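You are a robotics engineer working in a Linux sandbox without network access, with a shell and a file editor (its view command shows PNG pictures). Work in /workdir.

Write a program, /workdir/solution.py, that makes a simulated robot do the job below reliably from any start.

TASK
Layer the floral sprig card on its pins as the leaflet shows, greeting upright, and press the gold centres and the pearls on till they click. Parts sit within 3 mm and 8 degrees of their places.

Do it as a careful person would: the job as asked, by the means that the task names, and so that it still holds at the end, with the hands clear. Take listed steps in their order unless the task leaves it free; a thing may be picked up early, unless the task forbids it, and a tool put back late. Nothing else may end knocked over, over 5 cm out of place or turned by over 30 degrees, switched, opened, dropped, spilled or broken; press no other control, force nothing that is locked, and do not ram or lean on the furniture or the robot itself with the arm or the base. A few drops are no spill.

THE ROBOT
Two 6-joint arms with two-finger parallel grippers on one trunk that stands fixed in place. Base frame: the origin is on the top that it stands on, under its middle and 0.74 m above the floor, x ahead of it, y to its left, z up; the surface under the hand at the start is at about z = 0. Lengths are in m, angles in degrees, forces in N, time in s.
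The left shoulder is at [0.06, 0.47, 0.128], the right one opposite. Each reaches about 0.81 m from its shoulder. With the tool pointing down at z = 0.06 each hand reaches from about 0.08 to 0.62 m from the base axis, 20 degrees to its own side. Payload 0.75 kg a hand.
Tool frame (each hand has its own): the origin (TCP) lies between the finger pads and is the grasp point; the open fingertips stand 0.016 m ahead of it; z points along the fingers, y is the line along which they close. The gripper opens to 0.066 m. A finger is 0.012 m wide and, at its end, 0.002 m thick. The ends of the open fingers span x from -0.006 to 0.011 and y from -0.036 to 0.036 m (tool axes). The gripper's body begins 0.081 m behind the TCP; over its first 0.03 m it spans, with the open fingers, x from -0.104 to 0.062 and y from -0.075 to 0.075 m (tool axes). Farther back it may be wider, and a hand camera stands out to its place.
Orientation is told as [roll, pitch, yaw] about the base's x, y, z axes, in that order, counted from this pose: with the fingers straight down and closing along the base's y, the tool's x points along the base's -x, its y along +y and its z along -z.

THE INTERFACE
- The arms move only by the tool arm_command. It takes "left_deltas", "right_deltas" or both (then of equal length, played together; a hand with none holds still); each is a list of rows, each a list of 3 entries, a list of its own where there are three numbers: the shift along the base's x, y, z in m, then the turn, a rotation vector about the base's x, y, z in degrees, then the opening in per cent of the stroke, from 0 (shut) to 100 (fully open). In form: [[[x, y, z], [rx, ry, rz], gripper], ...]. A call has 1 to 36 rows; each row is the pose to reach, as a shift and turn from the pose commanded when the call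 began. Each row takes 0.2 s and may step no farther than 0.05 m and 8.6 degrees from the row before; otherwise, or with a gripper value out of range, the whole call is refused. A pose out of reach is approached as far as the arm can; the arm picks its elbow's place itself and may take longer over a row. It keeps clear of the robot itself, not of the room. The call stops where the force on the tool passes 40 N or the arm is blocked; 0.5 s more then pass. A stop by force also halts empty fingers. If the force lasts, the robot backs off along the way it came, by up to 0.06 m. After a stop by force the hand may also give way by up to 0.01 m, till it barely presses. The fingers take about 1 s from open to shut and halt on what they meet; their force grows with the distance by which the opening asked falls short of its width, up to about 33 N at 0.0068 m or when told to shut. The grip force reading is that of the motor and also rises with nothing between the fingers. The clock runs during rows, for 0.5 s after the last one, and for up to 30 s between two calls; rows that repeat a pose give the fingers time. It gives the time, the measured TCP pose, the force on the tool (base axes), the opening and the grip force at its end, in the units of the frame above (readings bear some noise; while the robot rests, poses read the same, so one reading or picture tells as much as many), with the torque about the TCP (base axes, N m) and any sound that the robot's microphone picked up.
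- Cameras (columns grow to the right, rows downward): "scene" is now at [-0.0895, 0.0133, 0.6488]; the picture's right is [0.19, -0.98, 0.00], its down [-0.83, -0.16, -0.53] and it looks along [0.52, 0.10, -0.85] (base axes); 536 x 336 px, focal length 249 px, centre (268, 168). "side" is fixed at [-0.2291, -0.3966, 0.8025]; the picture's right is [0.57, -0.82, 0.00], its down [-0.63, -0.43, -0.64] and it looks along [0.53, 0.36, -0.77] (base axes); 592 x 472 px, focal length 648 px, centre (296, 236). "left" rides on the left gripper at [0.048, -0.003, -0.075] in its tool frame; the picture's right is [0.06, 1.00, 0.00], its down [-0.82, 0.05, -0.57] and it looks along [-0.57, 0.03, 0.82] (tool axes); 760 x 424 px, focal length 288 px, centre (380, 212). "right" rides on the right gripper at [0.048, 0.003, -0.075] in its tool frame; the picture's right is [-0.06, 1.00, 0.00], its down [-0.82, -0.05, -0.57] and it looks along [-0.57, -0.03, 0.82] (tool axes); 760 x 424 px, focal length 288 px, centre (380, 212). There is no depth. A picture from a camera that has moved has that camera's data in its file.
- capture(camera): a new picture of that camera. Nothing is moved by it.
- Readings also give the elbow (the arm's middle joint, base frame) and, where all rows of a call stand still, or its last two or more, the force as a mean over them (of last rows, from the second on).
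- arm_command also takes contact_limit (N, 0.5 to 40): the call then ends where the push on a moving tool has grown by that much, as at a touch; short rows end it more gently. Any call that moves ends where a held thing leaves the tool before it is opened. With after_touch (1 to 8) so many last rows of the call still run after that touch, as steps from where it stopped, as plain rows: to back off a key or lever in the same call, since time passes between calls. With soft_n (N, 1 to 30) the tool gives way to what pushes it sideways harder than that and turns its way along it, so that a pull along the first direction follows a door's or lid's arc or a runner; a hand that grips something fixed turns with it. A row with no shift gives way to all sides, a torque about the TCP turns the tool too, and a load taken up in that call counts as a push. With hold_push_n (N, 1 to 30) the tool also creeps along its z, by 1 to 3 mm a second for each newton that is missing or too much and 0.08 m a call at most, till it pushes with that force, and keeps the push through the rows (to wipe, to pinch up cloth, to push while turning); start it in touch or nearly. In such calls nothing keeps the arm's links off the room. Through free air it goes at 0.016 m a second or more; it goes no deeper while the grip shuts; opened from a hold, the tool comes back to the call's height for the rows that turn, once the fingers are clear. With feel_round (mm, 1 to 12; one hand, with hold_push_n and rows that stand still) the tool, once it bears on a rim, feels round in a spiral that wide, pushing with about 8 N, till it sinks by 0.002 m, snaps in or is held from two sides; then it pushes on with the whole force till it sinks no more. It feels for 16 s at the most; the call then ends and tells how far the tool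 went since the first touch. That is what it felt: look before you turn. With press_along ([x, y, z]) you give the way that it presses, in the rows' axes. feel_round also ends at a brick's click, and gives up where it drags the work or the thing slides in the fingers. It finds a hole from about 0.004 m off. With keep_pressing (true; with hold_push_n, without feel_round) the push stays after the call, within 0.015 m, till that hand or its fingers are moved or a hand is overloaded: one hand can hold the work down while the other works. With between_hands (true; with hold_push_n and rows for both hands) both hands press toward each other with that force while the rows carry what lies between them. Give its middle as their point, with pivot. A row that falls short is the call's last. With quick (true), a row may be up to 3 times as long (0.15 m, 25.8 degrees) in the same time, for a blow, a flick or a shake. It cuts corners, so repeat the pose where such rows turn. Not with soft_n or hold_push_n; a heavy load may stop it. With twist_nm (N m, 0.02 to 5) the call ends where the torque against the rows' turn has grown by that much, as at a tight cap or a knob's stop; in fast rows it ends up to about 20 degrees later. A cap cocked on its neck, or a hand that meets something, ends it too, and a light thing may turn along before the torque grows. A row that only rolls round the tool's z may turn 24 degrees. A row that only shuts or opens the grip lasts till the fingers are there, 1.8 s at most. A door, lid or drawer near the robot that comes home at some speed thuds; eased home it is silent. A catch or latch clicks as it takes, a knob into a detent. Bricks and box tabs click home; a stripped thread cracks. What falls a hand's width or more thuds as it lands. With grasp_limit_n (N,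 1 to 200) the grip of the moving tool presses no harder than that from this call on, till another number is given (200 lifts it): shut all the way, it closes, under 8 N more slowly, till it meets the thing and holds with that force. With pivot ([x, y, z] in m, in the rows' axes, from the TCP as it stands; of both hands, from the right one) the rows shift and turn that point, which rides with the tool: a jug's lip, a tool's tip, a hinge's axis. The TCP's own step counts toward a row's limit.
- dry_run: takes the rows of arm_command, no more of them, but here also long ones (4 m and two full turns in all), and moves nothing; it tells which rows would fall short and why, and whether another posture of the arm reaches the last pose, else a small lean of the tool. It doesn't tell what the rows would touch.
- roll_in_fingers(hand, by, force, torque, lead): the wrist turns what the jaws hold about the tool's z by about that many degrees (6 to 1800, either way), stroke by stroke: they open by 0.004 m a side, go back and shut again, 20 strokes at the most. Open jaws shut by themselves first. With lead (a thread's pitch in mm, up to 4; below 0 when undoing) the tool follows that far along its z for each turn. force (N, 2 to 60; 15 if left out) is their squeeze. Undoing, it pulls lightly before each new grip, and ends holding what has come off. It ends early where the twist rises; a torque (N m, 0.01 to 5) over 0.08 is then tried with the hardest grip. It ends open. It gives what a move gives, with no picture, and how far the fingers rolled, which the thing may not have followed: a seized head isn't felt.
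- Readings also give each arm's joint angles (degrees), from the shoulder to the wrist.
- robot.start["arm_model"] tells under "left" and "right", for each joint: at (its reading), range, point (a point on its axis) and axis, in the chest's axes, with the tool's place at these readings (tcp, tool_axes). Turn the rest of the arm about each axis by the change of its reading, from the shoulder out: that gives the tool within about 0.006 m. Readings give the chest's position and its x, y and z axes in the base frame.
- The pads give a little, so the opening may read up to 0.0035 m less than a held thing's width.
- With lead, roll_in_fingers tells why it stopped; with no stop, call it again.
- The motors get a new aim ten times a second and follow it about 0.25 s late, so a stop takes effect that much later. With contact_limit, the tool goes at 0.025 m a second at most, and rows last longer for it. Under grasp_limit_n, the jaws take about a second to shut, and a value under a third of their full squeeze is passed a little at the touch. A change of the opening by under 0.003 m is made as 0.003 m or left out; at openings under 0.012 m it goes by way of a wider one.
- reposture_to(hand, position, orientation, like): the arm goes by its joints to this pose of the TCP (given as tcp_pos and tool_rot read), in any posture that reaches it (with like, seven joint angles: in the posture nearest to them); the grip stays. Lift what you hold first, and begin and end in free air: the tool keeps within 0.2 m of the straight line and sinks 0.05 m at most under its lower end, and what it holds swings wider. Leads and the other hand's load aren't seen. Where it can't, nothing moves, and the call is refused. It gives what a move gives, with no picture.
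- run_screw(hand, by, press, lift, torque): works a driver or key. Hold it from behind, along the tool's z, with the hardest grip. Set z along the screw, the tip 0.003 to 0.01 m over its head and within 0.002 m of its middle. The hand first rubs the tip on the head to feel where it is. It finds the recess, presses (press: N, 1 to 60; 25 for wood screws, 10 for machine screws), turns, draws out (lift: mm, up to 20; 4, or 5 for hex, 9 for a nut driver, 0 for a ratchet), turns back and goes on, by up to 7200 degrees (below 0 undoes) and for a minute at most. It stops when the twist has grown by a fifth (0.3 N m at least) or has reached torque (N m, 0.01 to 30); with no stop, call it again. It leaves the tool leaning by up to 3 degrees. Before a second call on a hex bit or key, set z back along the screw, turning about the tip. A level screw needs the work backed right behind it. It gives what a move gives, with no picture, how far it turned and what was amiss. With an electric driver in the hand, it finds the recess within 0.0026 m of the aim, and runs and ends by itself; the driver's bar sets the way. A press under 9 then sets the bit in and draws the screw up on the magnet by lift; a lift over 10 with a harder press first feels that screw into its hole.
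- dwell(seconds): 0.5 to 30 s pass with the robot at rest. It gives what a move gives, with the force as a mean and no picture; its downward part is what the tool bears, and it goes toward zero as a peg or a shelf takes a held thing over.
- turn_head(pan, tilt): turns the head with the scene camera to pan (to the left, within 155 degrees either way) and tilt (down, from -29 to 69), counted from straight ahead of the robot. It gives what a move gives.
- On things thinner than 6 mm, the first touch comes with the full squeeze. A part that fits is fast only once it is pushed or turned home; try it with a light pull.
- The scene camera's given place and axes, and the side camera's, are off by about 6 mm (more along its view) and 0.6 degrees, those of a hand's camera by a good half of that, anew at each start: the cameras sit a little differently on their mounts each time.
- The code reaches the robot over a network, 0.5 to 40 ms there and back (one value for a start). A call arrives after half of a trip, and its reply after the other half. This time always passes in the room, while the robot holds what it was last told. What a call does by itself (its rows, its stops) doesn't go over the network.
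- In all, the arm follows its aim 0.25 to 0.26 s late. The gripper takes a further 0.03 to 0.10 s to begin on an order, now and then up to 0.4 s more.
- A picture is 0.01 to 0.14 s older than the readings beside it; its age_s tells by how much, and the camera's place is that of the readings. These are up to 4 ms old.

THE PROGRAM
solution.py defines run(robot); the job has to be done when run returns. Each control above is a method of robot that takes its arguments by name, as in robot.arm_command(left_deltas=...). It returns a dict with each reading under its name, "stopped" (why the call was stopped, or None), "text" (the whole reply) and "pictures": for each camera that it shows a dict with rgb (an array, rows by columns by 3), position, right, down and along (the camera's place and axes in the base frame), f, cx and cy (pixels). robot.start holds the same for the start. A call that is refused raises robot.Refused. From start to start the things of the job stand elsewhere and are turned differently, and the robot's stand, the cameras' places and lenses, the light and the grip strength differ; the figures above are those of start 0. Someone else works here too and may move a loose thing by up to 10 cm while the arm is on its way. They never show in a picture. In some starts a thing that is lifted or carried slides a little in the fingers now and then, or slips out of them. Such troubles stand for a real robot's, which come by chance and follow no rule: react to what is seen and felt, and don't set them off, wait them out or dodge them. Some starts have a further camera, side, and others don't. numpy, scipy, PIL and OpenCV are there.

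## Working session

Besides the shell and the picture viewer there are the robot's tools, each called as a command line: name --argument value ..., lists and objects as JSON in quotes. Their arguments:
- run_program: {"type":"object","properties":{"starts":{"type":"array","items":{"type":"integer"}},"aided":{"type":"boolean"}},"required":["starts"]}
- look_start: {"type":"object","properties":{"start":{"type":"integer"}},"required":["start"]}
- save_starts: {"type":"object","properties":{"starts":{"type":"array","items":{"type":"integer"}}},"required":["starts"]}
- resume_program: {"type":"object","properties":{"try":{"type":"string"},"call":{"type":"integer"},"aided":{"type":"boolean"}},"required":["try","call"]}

Start 0 reads:
clock: 0.0
left_tcp_pos: [0.3432, 0.0824, 0.2158]
left_tool_rot: [0.7, 0.5, -0.3]
left_contact_force: [-0.3, 0.7, -0.6]
left_wrist_torque: [-0.02, 0.03, -0.03]
left_width: 0.0661
left_finger_force: 0.2
left_joint angles: [53.9, 26.3, 0.0, 55.0, 0.1, 99.5, 53.5]
left_elbow: [0.17, 0.319, 0.3699]
right_tcp_pos: [0.3651, -0.3177, 0.2672]
right_tool_rot: [-0.4, 0.7, 0.1]
right_contact_force: [1.0, -0.1, 0.0]
right_wrist_torque: [0.02, 0.01, 0.0]
right_width: 0.0661
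right_finger_force: 0.0
right_joint angles: [26.5, -2.6, 0.0, 85.6, 0.0, 97.8, 26.3]
right_elbow: [0.1009, -0.45, 0.43]
chest position: [-0.0002, 0.0, 0.1282]
chest axes: [[1.0, 0.0004, 0.0], [-0.0004, 1.0, 0.0], [0.0, 0.0, 1.0]]
head pan, tilt: [10.7, 58.1]
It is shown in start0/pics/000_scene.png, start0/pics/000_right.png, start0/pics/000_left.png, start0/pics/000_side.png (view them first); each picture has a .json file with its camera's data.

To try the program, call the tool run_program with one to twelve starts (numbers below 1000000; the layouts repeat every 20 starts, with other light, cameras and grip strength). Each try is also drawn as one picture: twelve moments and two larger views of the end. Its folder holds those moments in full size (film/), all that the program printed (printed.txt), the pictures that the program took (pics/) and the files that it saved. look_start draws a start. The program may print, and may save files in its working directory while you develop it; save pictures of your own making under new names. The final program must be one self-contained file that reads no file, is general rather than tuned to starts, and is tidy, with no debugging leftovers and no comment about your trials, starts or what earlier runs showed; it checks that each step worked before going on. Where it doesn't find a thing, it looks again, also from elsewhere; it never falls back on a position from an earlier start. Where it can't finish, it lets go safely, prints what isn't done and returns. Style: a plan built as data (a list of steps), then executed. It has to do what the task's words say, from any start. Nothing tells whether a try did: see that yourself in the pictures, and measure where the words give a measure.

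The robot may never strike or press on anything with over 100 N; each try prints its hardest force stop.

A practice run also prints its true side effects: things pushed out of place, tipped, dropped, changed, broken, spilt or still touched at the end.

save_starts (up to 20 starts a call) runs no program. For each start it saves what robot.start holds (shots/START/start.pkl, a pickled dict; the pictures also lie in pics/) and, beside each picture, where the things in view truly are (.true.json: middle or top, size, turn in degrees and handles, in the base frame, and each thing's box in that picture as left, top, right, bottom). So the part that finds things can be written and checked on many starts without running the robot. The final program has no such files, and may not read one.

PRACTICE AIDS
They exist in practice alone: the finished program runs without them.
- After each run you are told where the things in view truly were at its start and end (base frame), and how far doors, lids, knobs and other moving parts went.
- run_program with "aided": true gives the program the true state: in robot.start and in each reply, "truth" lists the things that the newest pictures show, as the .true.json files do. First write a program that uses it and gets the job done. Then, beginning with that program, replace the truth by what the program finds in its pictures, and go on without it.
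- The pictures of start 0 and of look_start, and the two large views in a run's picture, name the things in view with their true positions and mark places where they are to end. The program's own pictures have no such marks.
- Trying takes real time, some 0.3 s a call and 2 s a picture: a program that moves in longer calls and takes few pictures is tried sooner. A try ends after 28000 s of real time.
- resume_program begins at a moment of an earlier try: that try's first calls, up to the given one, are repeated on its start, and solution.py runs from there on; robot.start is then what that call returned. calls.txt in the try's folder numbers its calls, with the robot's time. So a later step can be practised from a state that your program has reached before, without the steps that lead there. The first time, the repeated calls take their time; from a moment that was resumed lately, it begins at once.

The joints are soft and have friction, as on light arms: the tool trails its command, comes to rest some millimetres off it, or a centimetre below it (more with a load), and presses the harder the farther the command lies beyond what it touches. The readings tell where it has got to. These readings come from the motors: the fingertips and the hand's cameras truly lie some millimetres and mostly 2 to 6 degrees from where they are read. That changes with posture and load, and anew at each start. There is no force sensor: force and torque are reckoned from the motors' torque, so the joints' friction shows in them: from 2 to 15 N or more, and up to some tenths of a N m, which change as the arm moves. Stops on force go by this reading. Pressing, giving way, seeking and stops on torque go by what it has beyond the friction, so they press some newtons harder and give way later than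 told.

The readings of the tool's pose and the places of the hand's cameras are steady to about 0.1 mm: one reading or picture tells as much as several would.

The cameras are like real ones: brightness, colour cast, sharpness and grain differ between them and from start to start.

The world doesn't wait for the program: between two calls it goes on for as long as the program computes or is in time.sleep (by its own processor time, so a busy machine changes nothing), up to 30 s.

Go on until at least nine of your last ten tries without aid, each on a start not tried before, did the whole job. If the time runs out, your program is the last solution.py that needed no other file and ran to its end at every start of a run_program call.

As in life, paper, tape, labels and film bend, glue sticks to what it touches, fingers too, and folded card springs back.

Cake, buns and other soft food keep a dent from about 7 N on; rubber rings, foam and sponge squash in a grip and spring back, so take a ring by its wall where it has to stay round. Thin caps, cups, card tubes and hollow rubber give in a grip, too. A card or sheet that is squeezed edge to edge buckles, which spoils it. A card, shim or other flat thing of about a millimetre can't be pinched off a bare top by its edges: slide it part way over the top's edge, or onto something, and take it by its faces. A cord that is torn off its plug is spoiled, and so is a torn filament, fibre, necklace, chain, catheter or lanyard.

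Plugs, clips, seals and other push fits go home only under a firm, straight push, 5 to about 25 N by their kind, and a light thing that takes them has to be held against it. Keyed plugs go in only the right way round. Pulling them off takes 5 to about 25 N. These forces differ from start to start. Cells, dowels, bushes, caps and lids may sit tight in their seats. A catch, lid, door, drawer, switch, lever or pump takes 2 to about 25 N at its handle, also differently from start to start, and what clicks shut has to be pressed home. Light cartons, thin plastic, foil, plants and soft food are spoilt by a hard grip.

```bash
cd /workdir; ls -laR . | head -50; cat start0/pics/*.json; nproc; free -g
```

```text
.:
total 16
drwxr-xr-x  4 agent agent 4096 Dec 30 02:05 .
drwxr-xr-x 22 root  root  4096 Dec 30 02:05 ..
drwxr-xr-x  2 agent agent 4096 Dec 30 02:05 pics
drwxr-xr-x  3 agent agent 4096 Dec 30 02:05 start0

./pics:
total 8
drwxr-xr-x 2 agent agent 4096 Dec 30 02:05 .
drwxr-xr-x 4 agent agent 4096 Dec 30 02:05 ..

./start0:
total 12
drwxr-xr-x 3 agent agent 4096 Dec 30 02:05 .
drwxr-xr-x 4 agent agent 4096 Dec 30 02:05 ..
drwxr-xr-x 2 agent agent 4096 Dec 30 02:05 pics

./start0/pics:
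total 1680
drwxr-xr-x 2 agent agent   4096 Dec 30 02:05 .
drwxr-xr-x 3 agent agent   4096 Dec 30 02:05 ..
-rw-r--r-- 1 agent agent    197 Jan  1  1970 000_left.json
-rw-r--r-- 1 agent agent 465155 Jan  1  1970 000_left.png
-rw-r--r-- 1 agent agent    201 Jan  1  1970 000_right.json
-rw-r--r-- 1 agent agent 447202 Jan  1  1970 000_right.png
-rw-r--r-- 1 agent agent    199 Jan  1  1970 000_scene.json
-rw-r--r-- 1 agent agent 292728 Jan  1  1970 000_scene.png
-rw-r--r-- 1 agent agent    198 Jan  1  1970 000_side.json
-rw-r--r-- 1 agent agent 481015 Jan  1  1970 000_side.png
{"position": [0.2944, 0.0786, 0.2911], "right": [-0.0513, 0.9986, 0.0128], "down": [0.8213, 0.0349, 0.5693], "along": [0.5681, 0.0397, -0.822], "f": 288.5, "cx": 380.0, "cy": 212.0, "age_s": 0.105}{"position": [0.3182, -0.3145, 0.3421], "right": [0.0604, 0.9981, -0.0057], "down": [0.8232, -0.0465, 0.5658], "along": [0.5644, -0.0389, -0.8245], "f": 288.5, "cx": 380.0, "cy": 212.0, "age_s": 0.113}{"position": [-0.0895, 0.0133, 0.6488], "right": [0.1864, -0.9825, 0.0], "down": [-0.8343, -0.1583, -0.5281], "along": [0.5188, 0.0984, -0.8492], "f": 249.2, "cx": 268.0, "cy": 168.0, "age_s": 0.116}{"position": [-0.2291, -0.3966, 0.8025], "right": [0.5668, -0.8238, 0.0], "down": [-0.6322, -0.435, -0.6412], "along": [0.5283, 0.3635, -0.7673], "f": 648.4, "cx": 296.0, "cy": 236.0, "age_s": 0.13}2
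               total        used        free      shared  buff/cache   available
Mem:               3           0           3           0           0           3
Swap:              0           0           0
```

View /workdir/start0/pics/000_scene.png

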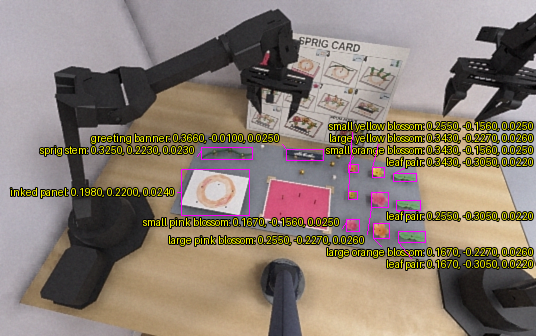

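View /workdir/start0/pics/000_right.png

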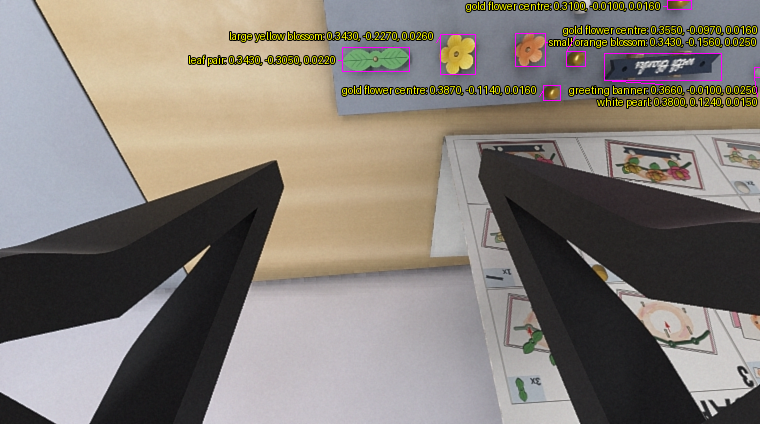

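View /workdir/start0/pics/000_left.png

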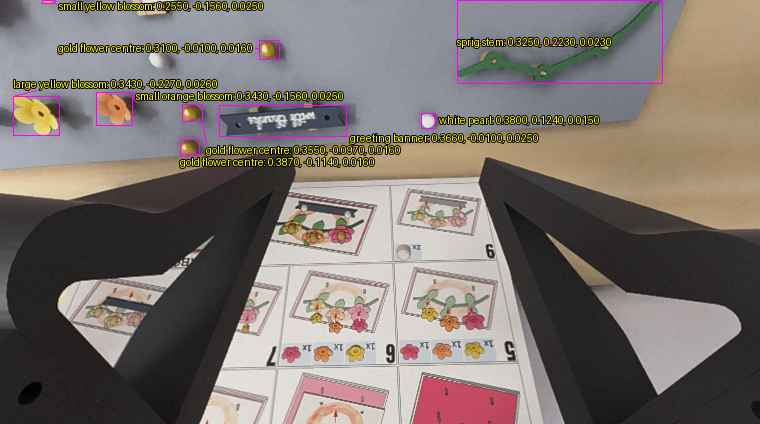

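View /workdir/start0/pics/000_side.png

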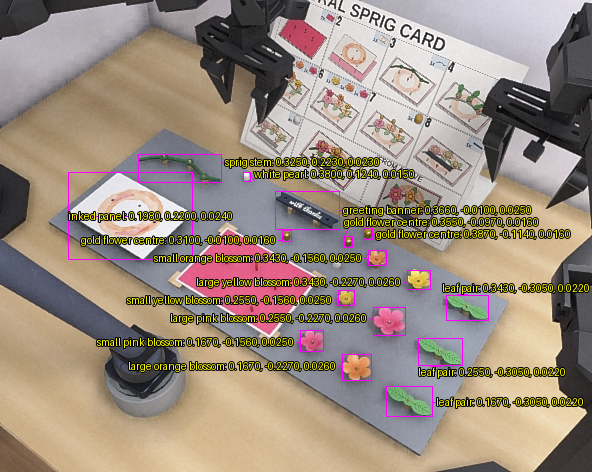

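save_starts --starts '[0,1,2,3,4,5,6,7,8,9,10,11,12,13,14,15,16,17,18,19]'

```text
shots/0: start.pkl, pics/000_scene.true.json, pics/000_right.true.json, pics/000_left.true.json, pics/000_side.true.json
shots/1: start.pkl, pics/000_scene.true.json, pics/000_right.true.json, pics/000_left.true.json, pics/000_side.true.json
shots/2: start.pkl, pics/000_scene.true.json, pics/000_right.true.json, pics/000_left.true.json, pics/000_side.true.json
shots/3: start.pkl, pics/000_scene.true.json, pics/000_right.true.json, pics/000_left.true.json, pics/000_side.true.json
shots/4: start.pkl, pics/000_scene.true.json, pics/000_right.true.json, pics/000_left.true.json, pics/000_side.true.json
shots/5: start.pkl, pics/000_scene.true.json, pics/000_right.true.json, pics/000_left.true.json, pics/000_side.true.json
shots/6: start.pkl, pics/000_scene.true.json, pics/000_right.true.json, pics/000_left.true.json, pics/000_side.true.json
shots/7: start.pkl, pics/000_scene.true.json, pics/000_right.true.json, pics/000_left.true.json, pics/000_side.true.json
shots/8: start.pkl, pics/000_scene.true.json, pics/000_right.true.json, pics/000_left.true.json, pics/000_side.true.json
shots/9: start.pkl, pics/000_scene.true.json, pics/000_right.true.json, pics/000_left.true.json, pics/000_side.true.json
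shots/10: start.pkl, pics/000_scene.true.json, pics/000_right.true.json, pics/000_left.true.json, pics/000_side.true.json
shots/11: start.pkl, pics/000_scene.true.json, pics/000_right.true.json, pics/000_left.true.json, pics/000_side.true.json
shots/12: start.pkl, pics/000_scene.true.json, pics/000_right.true.json, pics/000_left.true.json, pics/000_side.true.json
shots/13: start.pkl, pics/000_scene.true.json, pics/000_right.true.json, pics/000_left.true.json, pics/000_side.true.json
shots/14: start.pkl, pics/000_scene.true.json, pics/000_right.true.json, pics/000_left.true.json, pics/000_side.true.json
shots/15: start.pkl, pics/000_scene.true.json, pics/000_right.true.json, pics/000_left.true.json, pics/000_side.true.json
shots/16: start.pkl, pics/000_scene.true.json, pics/000_right.true.json, pics/000_left.true.json, pics/000_side.true.json
shots/17: start.pkl, pics/000_scene.true.json, pics/000_right.true.json, pics/000_left.true.json, pics/000_side.true.json
shots/18: start.pkl, pics/000_scene.true.json, pics/000_right.true.json, pics/000_left.true.json, pics/000_side.true.json
shots/19: start.pkl, pics/000_scene.true.json, pics/000_right.true.json, pics/000_left.true.json, pics/000_side.true.json
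```

```bash
cd /workdir; ls shots/0 shots/0/pics; cat shots/0/pics/000_side.true.json; echo; python3 -c "
import pickle
s=pickle.load(open('shots/0/start.pkl','rb'))
for k,v in s.items():
    if k=='pictures':
        for c,p in v.items(): print(c,{a:(b if a!='rgb' else b.shape) for a,b in p.items()})
    else: print(k,':',v)
"; python3 --version; pip list 2>/dev/null
```

```text
shots/0:
pics
start.pkl

shots/0/pics:
000_left.json
000_left.png
000_left.true.json
000_right.json
000_right.png
000_right.true.json
000_scene.json
000_scene.png
000_scene.true.json
000_side.json
000_side.png
000_side.true.json
{"time_s": 0.0, "things": [{"name": "inked panel", "centre": [0.198, 0.22, 0.024], "size": [0.164, 0.114, 0.002], "yaw": -90.0, "tilt": 0, "foot_top_z": [0.023, 0.025], "box": [68, 172, 192, 259]}, {"name": "sprig stem", "centre": [0.325, 0.223, 0.023], "size": [0.15, 0.055, 0.003], "yaw": -90.0, "tilt": 0, "foot_top_z": [0.021, 0.024], "box": [138, 154, 221, 182]}, {"name": "leaf pair", "centre": [0.343, -0.305, 0.022], "size": [0.066, 0.019, 0.002], "yaw": -90.0, "tilt": 0, "foot_top_z": [0.021, 0.024], "box": [446, 295, 488, 320]}, {"name": "large pink blossom", "centre": [0.255, -0.227, 0.026], "size": [0.043, 0.044, 0.01], "yaw": -90.0, "tilt": 0, "foot_top_z": [0.021, 0.031], "box": [373, 307, 405, 335]}, {"name": "small pink blossom", "centre": [0.167, -0.156, 0.025], "size": [0.031, 0.032, 0.009], "yaw": -90.0, "tilt": 0, "foot_top_z": [0.021, 0.03], "box": [300, 330, 323, 351]}, {"name": "leaf pair", "centre": [0.255, -0.305, 0.022], "size": [0.066, 0.019, 0.002], "yaw": -90.0, "tilt": 0, "foot_top_z": [0.021, 0.024], "box": [418, 338, 462, 365]}, {"name": "large orange blossom", "centre": [0.167, -0.227, 0.026], "size": [0.038, 0.038, 0.01], "yaw": -90.0, "tilt":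 0, "foot_top_z": [0.021, 0.031], "box": [342, 354, 371, 380]}, {"name": "small orange blossom", "centre": [0.343, -0.156, 0.025], "size": [0.027, 0.028, 0.009], "yaw": -90.0, "tilt": 0, "foot_top_z": [0.021, 0.03], "box": [368, 250, 386, 265]}, {"name": "leaf pair", "centre": [0.167, -0.305, 0.022], "size": [0.066, 0.019, 0.002], "yaw": -90.0, "tilt": 0, "foot_top_z": [0.021, 0.024], "box": [386, 386, 432, 416]}, {"name": "large yellow blossom", "centre": [0.343, -0.227, 0.026], "size": [0.033, 0.034, 0.01], "yaw": -90.0, "tilt": 0, "foot_top_z": [0.021, 0.031], "box": [407, 270, 430, 289]}, {"name": "small yellow blossom", "centre": [0.255, -0.156, 0.025], "size": [0.024, 0.024, 0.009], "yaw": -90.0, "tilt": 0, "foot_top_z": [0.021, 0.03], "box": [338, 290, 354, 305]}, {"name": "greeting banner", "centre": [0.366, -0.01, 0.025], "size": [0.108, 0.018, 0.005], "yaw": -90.0, "tilt": 0, "foot_top_z": [0.023, 0.028], "box": [275, 191, 339, 229]}, {"name": "gold flower centre", "centre": [0.355, -0.097, 0.016], "size": [0.013, 0.013, 0.014], "yaw": 70.0, "tilt": 0, "foot_top_z": [0.009, 0.023], "box": [344, 236, 352, 247]}, {"name": "gold flower centre", "centre": [0.387, -0.114, 0.016], "size": [0.013, 0.013, 0.014], "yaw": -179.0, "tilt": 0, "foot_top_z": [0.009, 0.023], "box": [363, 228, 372, 239]}, {"name": "gold flower centre", "centre": [0.31, -0.01, 0.016], "size": [0.013, 0.013, 0.014], "yaw": -90.0, "tilt": 0, "foot_top_z": [0.009, 0.023], "box": [282, 230, 291, 241]}, {"name": "white pearl", "centre": [0.38, 0.124, 0.015], "size": [0.012, 0.012, 0.012], "yaw": 123.0, "tilt": 0, "foot_top_z": [0.009, 0.021], "box": [243, 172, 250, 181]}]}
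stopped : None
text : clock: 0.0
left_tcp_pos: [0.3432, 0.0824, 0.2158]
left_tool_rot: [0.7, 0.5, -0.3]
left_contact_force: [-0.3, 0.7, -0.6]
left_wrist_torque: [-0.02, 0.03, -0.03]
left_width: 0.0661
left_finger_force: 0.2
left_joint angles: [53.9, 26.3, 0.0, 55.0, 0.1, 99.5, 53.5]
left_elbow: [0.17, 0.319, 0.3699]
right_tcp_pos: [0.3651, -0.3177, 0.2672]
right_tool_rot: [-0.4, 0.7, 0.1]
right_contact_force: [1.0, -0.1, 0.0]
right_wrist_torque: [0.02, 0.01, 0.0]
right_width: 0.0661
right_finger_force: 0.0
right_joint angles: [26.5, -2.6, 0.0, 85.6, 0.0, 97.8, 26.3]
right_elbow: [0.1009, -0.45, 0.43]
chest position: [-0.0002, 0.0, 0.1282]
chest axes: [[1.0, 0.0004, 0.0], [-0.0004, 1.0, 0.0], [0.0, 0.0, 1.0]]
head pan, tilt: [10.7, 58.1]
clock : 0.0
left_tcp_pos : [0.3432, 0.0824, 0.2158]
left_tool_rot : [0.7, 0.5, -0.3]
left_contact_force : [-0.3, 0.7, -0.6]
left_wrist_torque : [-0.02, 0.03, -0.03]
left_width : 0.0661
left_finger_force : 0.2
left_joint angles : [53.9, 26.3, 0.0, 55.0, 0.1, 99.5, 53.5]
left_elbow : [0.17, 0.319, 0.3699]
right_tcp_pos : [0.3651, -0.3177, 0.2672]
right_tool_rot : [-0.4, 0.7, 0.1]
right_contact_force : [1.0, -0.1, 0.0]
right_wrist_torque : [0.02, 0.01, 0.0]
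right_width : 0.0661
right_finger_force : 0.0
right_joint angles : [26.5, -2.6, 0.0, 85.6, 0.0, 97.8, 26.3]
right_elbow : [0.1009, -0.45, 0.43]
chest position : [-0.0002, 0.0, 0.1282]
chest axes : [[1.0, 0.0004, 0.0], [-0.0004, 1.0, 0.0], [0.0, 0.0, 1.0]]
head pan, tilt : [10.7, 58.1]
scene {'position': array([-0.0895,  0.0133,  0.6488]), 'right': array([ 0.1864, -0.9825,  0.    ]), 'down': array([-0.8343, -0.1583, -0.5281]), 'along': array([ 0.5188,  0.0984, -0.8492]), 'f': 249.2, 'cx': 268.0, 'cy': 168.0, 'age_s': 0.116, 'rgb': (336, 536, 3)}
right {'position': array([ 0.3182, -0.3145,  0.3421]), 'right': array([ 0.0604,  0.9981, -0.0057]), 'down': array([ 0.8232, -0.0465,  0.5658]), 'along': array([ 0.5644, -0.0389, -0.8245]), 'f': 288.5, 'cx': 380.0, 'cy': 212.0, 'age_s': 0.113, 'rgb': (424, 760, 3)}
left {'position': array([0.2944, 0.0786, 0.2911]), 'right': array([-0.0513,  0.9986,  0.0128]), 'down': array([0.8213, 0.0349, 0.5693]), 'along': array([ 0.5681,  0.0397, -0.822 ]), 'f': 288.5, 'cx': 380.0, 'cy': 212.0, 'age_s': 0.105, 'rgb': (424, 760, 3)}
side {'position': array([-0.2291, -0.3966,  0.8025]), 'right': array([ 0.5668, -0.8238,  0.    ]), 'down': array([-0.6322, -0.435 , -0.6412]), 'along': array([ 0.5283,  0.3635, -0.7673]), 'f': 648.4, 'cx': 296.0, 'cy': 236.0, 'age_s': 0.13, 'rgb': (472, 592, 3)}
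arm_model : {'left': {'at': [53.86, 26.34, 0.0, 55.0, 0.05, 99.52, 53.49], 'range': [[-175.0, 175.0], [-104.0, 70.0], [0.0, 0.0], [2.0, 178.0], [-175.0, 175.0], [-105.0, 126.0], [-175.0, 175.0]], 'point': [[0.06, 0.47, -0.048], [0.06, 0.47, 0.0], [0.06, 0.47, 0.0], [0.17, 0.3194, 0.2425], [0.2866, 0.1597, 0.2726], [0.3449, 0.0799, 0.2876], [0.3439, 0.0811, 0.1829]], 'axis': [[0.0, 0.0, -1.0], [0.8075, 0.5898, 0.0], [0.0, 0.0, 0.0], [0.8075, 0.5898, 0.0], [-0.5831, 0.7983, -0.1506], [0.8076, 0.5897, -0.0009], [0.0096, -0.0116, 0.9999]], 'slides': [False, False, False, False, False, False, False], 'tcp': [0.3431, 0.0822, 0.0879], 'tool_axes': [[-0.9999, 0.0057, 0.0089], [0.0058, 0.9999, 0.0115], [-0.0088, 0.0116, -0.9999]]}, 'right': {'at': [26.47, -2.6, 0.0, 85.64, 0.03, 97.83, 26.3], 'range': [[-175.0, 175.0], [-104.0, 70.0], [0.0, 0.0], [2.0, 178.0], [-175.0, 175.0], [-105.0, 126.0], [-175.0, 175.0]], 'point': [[0.06, -0.47, -0.048], [0.06, -0.47, 0.0], [0.06, -0.47, 0.0], [0.1011, -0.4496, 0.3024], [0.2788, -0.3611, 0.3267], [0.3676, -0.3168, 0.3388], [0.3662, -0.3175, 0.2341]], 'axis': [[0.0, 0.0, 1.0], [-0.4458, 0.8951, 0.0], [0.0, 0.0, 0.0], [-0.4458, 0.8951, 0.0], [0.8885, 0.4425, 0.1213], [-0.4458, 0.8951, 0.0005], [-0.0136, -0.0062, -0.9999]], 'slides': [False, False, False, False, False, False, False], 'tcp': [0.365, -0.3181, 0.1391], 'tool_axes': [[-0.9999, -0.0022, 0.0128], [-0.0023, 1.0, -0.0062], [-0.0128, -0.0062, -0.9999]]}}
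Python 3.13.15
```

```bash
cd /workdir; python3 -c "
import json,glob
for s in range(20):
    th={}
    for c in ['scene','side','left','right']:
        try: d=json.load(open(f'shots/{s}/pics/000_{c}.true.json'))
        except Exception as e: print('no',c); continue
        for t in d['things']:
            th[(t['name'],tuple(t['centre']))]=t
    print('---',s)
    for k,t in sorted(th.items()):
        if s<6: print('  ',t['name'],t['centre'],t['size'],t['yaw'],t['tilt'],{k:v for k,v in t.items() if k not in ('name','centre','size','yaw','tilt','box','foot_top_z')})
"; python3 -c "
import numpy, scipy, cv2, PIL; print(numpy.__version__, scipy.__version__, cv2.__version__, PIL.__version__)"; ls shots/*/pics | grep -c side.png
```

```text
--- 0
   gold flower centre [0.31, -0.01, 0.016] [0.013, 0.013, 0.014] -90.0 0 {}
   gold flower centre [0.355, -0.097, 0.016] [0.013, 0.013, 0.014] 70.0 0 {}
   gold flower centre [0.387, -0.114, 0.016] [0.013, 0.013, 0.014] -179.0 0 {}
   greeting banner [0.366, -0.01, 0.025] [0.108, 0.018, 0.005] -90.0 0 {}
   inked panel [0.198, 0.22, 0.024] [0.164, 0.114, 0.002] -90.0 0 {}
   large orange blossom [0.167, -0.227, 0.026] [0.038, 0.038, 0.01] -90.0 0 {}
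   large pink blossom [0.255, -0.227, 0.026] [0.043, 0.044, 0.01] -90.0 0 {}
   large yellow blossom [0.343, -0.227, 0.026] [0.033, 0.034, 0.01] -90.0 0 {}
   leaf pair [0.167, -0.305, 0.022] [0.066, 0.019, 0.002] -90.0 0 {}
   leaf pair [0.255, -0.305, 0.022] [0.066, 0.019, 0.002] -90.0 0 {}
   leaf pair [0.343, -0.305, 0.022] [0.066, 0.019, 0.002] -90.0 0 {}
   small orange blossom [0.343, -0.156, 0.025] [0.027, 0.028, 0.009] -90.0 0 {}
   small pink blossom [0.167, -0.156, 0.025] [0.031, 0.032, 0.009] -90.0 0 {}
   small yellow blossom [0.255, -0.156, 0.025] [0.024, 0.024, 0.009] -90.0 0 {}
   sprig stem [0.325, 0.223, 0.023] [0.15, 0.055, 0.003] -90.0 0 {}
   white pearl [0.38, 0.124, 0.015] [0.012, 0.012, 0.012] 123.0 0 {}
--- 1
   gold flower centre [0.31, -0.01, 0.016] [0.013, 0.013, 0.014] -90.0 0 {}
   gold flower centre [0.31, 0.04, 0.016] [0.013, 0.013, 0.014] -90.0 0 {}
   gold flower centre [0.385, 0.162, 0.016] [0.013, 0.013, 0.014] 162.0 0 {}
   greeting banner [0.366, -0.01, 0.025] [0.108, 0.018, 0.005] -90.0 0 {}
   inked panel [0.198, 0.22, 0.024] [0.164, 0.114, 0.002] -90.0 0 {}
   large orange blossom [0.167, -0.227, 0.026] [0.038, 0.038, 0.01] -90.0 0 {}
   large pink blossom [0.255, -0.227, 0.026] [0.043, 0.044, 0.01] -90.0 0 {}
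   large yellow blossom [0.343, -0.227, 0.026] [0.033, 0.034, 0.01] -90.0 0 {}
   leaf pair [0.167, -0.305, 0.022] [0.066, 0.019, 0.002] -90.0 0 {}
   leaf pair [0.255, -0.305, 0.022] [0.066, 0.019, 0.002] -90.0 0 {}
   leaf pair [0.343, -0.305, 0.022] [0.066, 0.019, 0.002] -90.0 0 {}
   small orange blossom [0.343, -0.156, 0.025] [0.027, 0.028, 0.009] -90.0 0 {}
   small pink blossom [0.167, -0.156, 0.025] [0.031, 0.032, 0.009] -90.0 0 {}
   small yellow blossom [0.255, -0.156, 0.025] [0.024, 0.024, 0.009] -90.0 0 {}
   sprig stem [0.325, 0.223, 0.023] [0.15, 0.055, 0.003] -90.0 0 {}
   white pearl [0.31, -0.06, 0.015] [0.012, 0.012, 0.012] -90.0 0 {}
--- 2
   gold flower centre [0.36, 0.04, 0.016] [0.013, 0.013, 0.014] -90.0 0 {}
   gold flower centre [0.428, 0.182, 0.016] [0.013, 0.013, 0.014] -104.0 0 {}
   gold flower centre [0.428, 0.217, 0.016] [0.013, 0.013, 0.014] 35.0 0 {}
   greeting banner [0.416, 0.04, 0.025] [0.108, 0.018, 0.005] -90.0 0 {}
   inked panel [0.248, 0.27, 0.024] [0.164, 0.114, 0.002] -90.0 0 {}
   large orange blossom [0.217, -0.177, 0.026] [0.038, 0.038, 0.01] -90.0 0 {}
   large pink blossom [0.305, -0.177, 0.026] [0.043, 0.044, 0.01] -90.0 0 {}
   large yellow blossom [0.393, -0.177, 0.026] [0.033, 0.034, 0.01] -90.0 0 {}
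   leaf pair [0.217, -0.255, 0.022] [0.066, 0.019, 0.002] -90.0 0 {}
   leaf pair [0.305, -0.255, 0.022] [0.066, 0.019, 0.002] -90.0 0 {}
   leaf pair [0.393, -0.255, 0.022] [0.066, 0.019, 0.002] -90.0 0 {}
   small orange blossom [0.393, -0.106, 0.025] [0.027, 0.028, 0.009] -90.0 0 {}
   small pink blossom [0.217, -0.106, 0.025] [0.031, 0.032, 0.009] -90.0 0 {}
   small yellow blossom [0.305, -0.106, 0.025] [0.024, 0.024, 0.009] -90.0 0 {}
   sprig stem [0.375, 0.273, 0.023] [0.15, 0.055, 0.003] -90.0 0 {}
   white pearl [0.435, -0.185, 0.015] [0.012, 0.012, 0.012] 33.0 0 {}
--- 3
   gold flower centre [0.31, 0.09, 0.016] [0.013, 0.013, 0.014] -90.0 0 {}
   gold flower centre [0.364, -0.09, 0.016] [0.013, 0.013, 0.014] 161.0 0 {}
   gold flower centre [0.367, 0.114, 0.016] [0.013, 0.013, 0.014] 158.0 0 {}
   greeting banner [0.366, -0.01, 0.025] [0.108, 0.018, 0.005] -90.0 0 {}
   inked panel [0.198, 0.22, 0.024] [0.164, 0.114, 0.002] -90.0 0 {}
   large orange blossom [0.167, -0.227, 0.026] [0.038, 0.038, 0.01] -90.0 0 {}
   large pink blossom [0.255, -0.227, 0.026] [0.043, 0.044, 0.01] -90.0 0 {}
   large yellow blossom [0.343, -0.227, 0.026] [0.033, 0.034, 0.01] -90.0 0 {}
   leaf pair [0.167, -0.305, 0.022] [0.066, 0.019, 0.002] -90.0 0 {}
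   leaf pair [0.255, -0.305, 0.022] [0.066, 0.019, 0.002] -90.0 0 {}
   leaf pair [0.343, -0.305, 0.022] [0.066, 0.019, 0.002] -90.0 0 {}
   small orange blossom [0.343, -0.156, 0.025] [0.027, 0.028, 0.009] -90.0 0 {}
   small pink blossom [0.167, -0.156, 0.025] [0.031, 0.032, 0.009] -90.0 0 {}
   small yellow blossom [0.255, -0.156, 0.025] [0.024, 0.024, 0.009] -90.0 0 {}
   sprig stem [0.325, 0.223, 0.023] [0.15, 0.055, 0.003] -90.0 0 {}
   white pearl [0.384, -0.061, 0.015] [0.012, 0.012, 0.012] 115.0 0 {}
--- 4
   gold flower centre [0.412, 0.15, 0.016] [0.013, 0.013, 0.014] -116.0 0 {}
   gold flower centre [0.423, 0.183, 0.016] [0.013, 0.013, 0.014] 65.0 0 {}
   gold flower centre [0.438, -0.103, 0.016] [0.013, 0.013, 0.014] 100.0 0 {}
   greeting banner [0.416, 0.04, 0.025] [0.108, 0.018, 0.005] -90.0 0 {}
   inked panel [0.248, 0.27, 0.024] [0.164, 0.114, 0.002] -90.0 0 {}
   large orange blossom [0.217, -0.177, 0.026] [0.038, 0.038, 0.01] -90.0 0 {}
   large pink blossom [0.305, -0.177, 0.026] [0.043, 0.044, 0.01] -90.0 0 {}
   large yellow blossom [0.393, -0.177, 0.026] [0.033, 0.034, 0.01] -90.0 0 {}
   leaf pair [0.217, -0.255, 0.022] [0.066, 0.019, 0.002] -90.0 0 {}
   leaf pair [0.305, -0.255, 0.022] [0.066, 0.019, 0.002] -90.0 0 {}
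   leaf pair [0.393, -0.255, 0.022] [0.066, 0.019, 0.002] -90.0 0 {}
   small orange blossom [0.393, -0.106, 0.025] [0.027, 0.028, 0.009] -90.0 0 {}
   small pink blossom [0.217, -0.106, 0.025] [0.031, 0.032, 0.009] -90.0 0 {}
   small yellow blossom [0.305, -0.106, 0.025] [0.024, 0.024, 0.009] -90.0 0 {}
   sprig stem [0.375, 0.273, 0.023] [0.15, 0.055, 0.003] -90.0 0 {}
   white pearl [0.357, 0.007, 0.015] [0.012, 0.012, 0.012] -170.0 0 {}
--- 5
   gold flower centre [0.41, -0.01, 0.016] [0.013, 0.013, 0.014] -90.0 0 {}
   gold flower centre [0.41, 0.04, 0.016] [0.013, 0.013, 0.014] -90.0 0 {}
   gold flower centre [0.476, 0.102, 0.016] [0.013, 0.013, 0.014] 167.0 0 {}
   greeting banner [0.466, -0.01, 0.025] [0.108, 0.018, 0.005] -90.0 0 {}
   inked panel [0.298, 0.22, 0.024] [0.164, 0.114, 0.002] -90.0 0 {}
   large orange blossom [0.267, -0.227, 0.026] [0.038, 0.038, 0.01] -90.0 0 {}
   large pink blossom [0.355, -0.227, 0.026] [0.043, 0.044, 0.01] -90.0 0 {}
   large yellow blossom [0.443, -0.227, 0.026] [0.033, 0.034, 0.01] -90.0 0 {}
   leaf pair [0.267, -0.305, 0.022] [0.066, 0.019, 0.002] -90.0 0 {}
   leaf pair [0.355, -0.305, 0.022] [0.066, 0.019, 0.002] -90.0 0 {}
   leaf pair [0.443, -0.305, 0.022] [0.066, 0.019, 0.002] -90.0 0 {}
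   small orange blossom [0.443, -0.156, 0.025] [0.027, 0.028, 0.009] -90.0 0 {}
   small pink blossom [0.267, -0.156, 0.025] [0.031, 0.032, 0.009] -90.0 0 {}
   small yellow blossom [0.355, -0.156, 0.025] [0.024, 0.024, 0.009] -90.0 0 {}
   sprig stem [0.425, 0.223, 0.023] [0.15, 0.055, 0.003] -90.0 0 {}
   white pearl [0.471, -0.108, 0.015] [0.012, 0.012, 0.012] 172.0 0 {}
--- 6
--- 7
--- 8
--- 9
--- 10
--- 11
--- 12
--- 13
--- 14
--- 15
--- 16
--- 17
--- 18
--- 19
2.3.5 1.16.1 4.12.0 12.3.0
20
```

```bash
cd /workdir; mkdir -p v; python3 -c "
from PIL import Image
ims=[Image.open(f'shots/{s}/pics/000_scene.png') for s in range(20)]
print([i.size for i in ims])
for k in range(2):
    W=Image.new('RGB',(536*3,336*4))
    for j,i in enumerate(ims[k*10:k*10+10]): W.paste(i,((j%3)*536,(j//3)*336))
    W.save(f'v/scenes{k}.png')
i=Image.open('shots/0/pics/000_side.png'); i.resize((592*3,472*3),Image.LANCZOS).save('v/side0.png')
"
```

```text
[(536, 336), (536, 336), (536, 336), (536, 336), (536, 336), (536, 336), (536, 336), (536, 336), (536, 336), (536, 336), (536, 336), (536, 336), (536, 336), (536, 336), (536, 336), (536, 336), (536, 336), (536, 336), (536, 336), (536, 336)]
```

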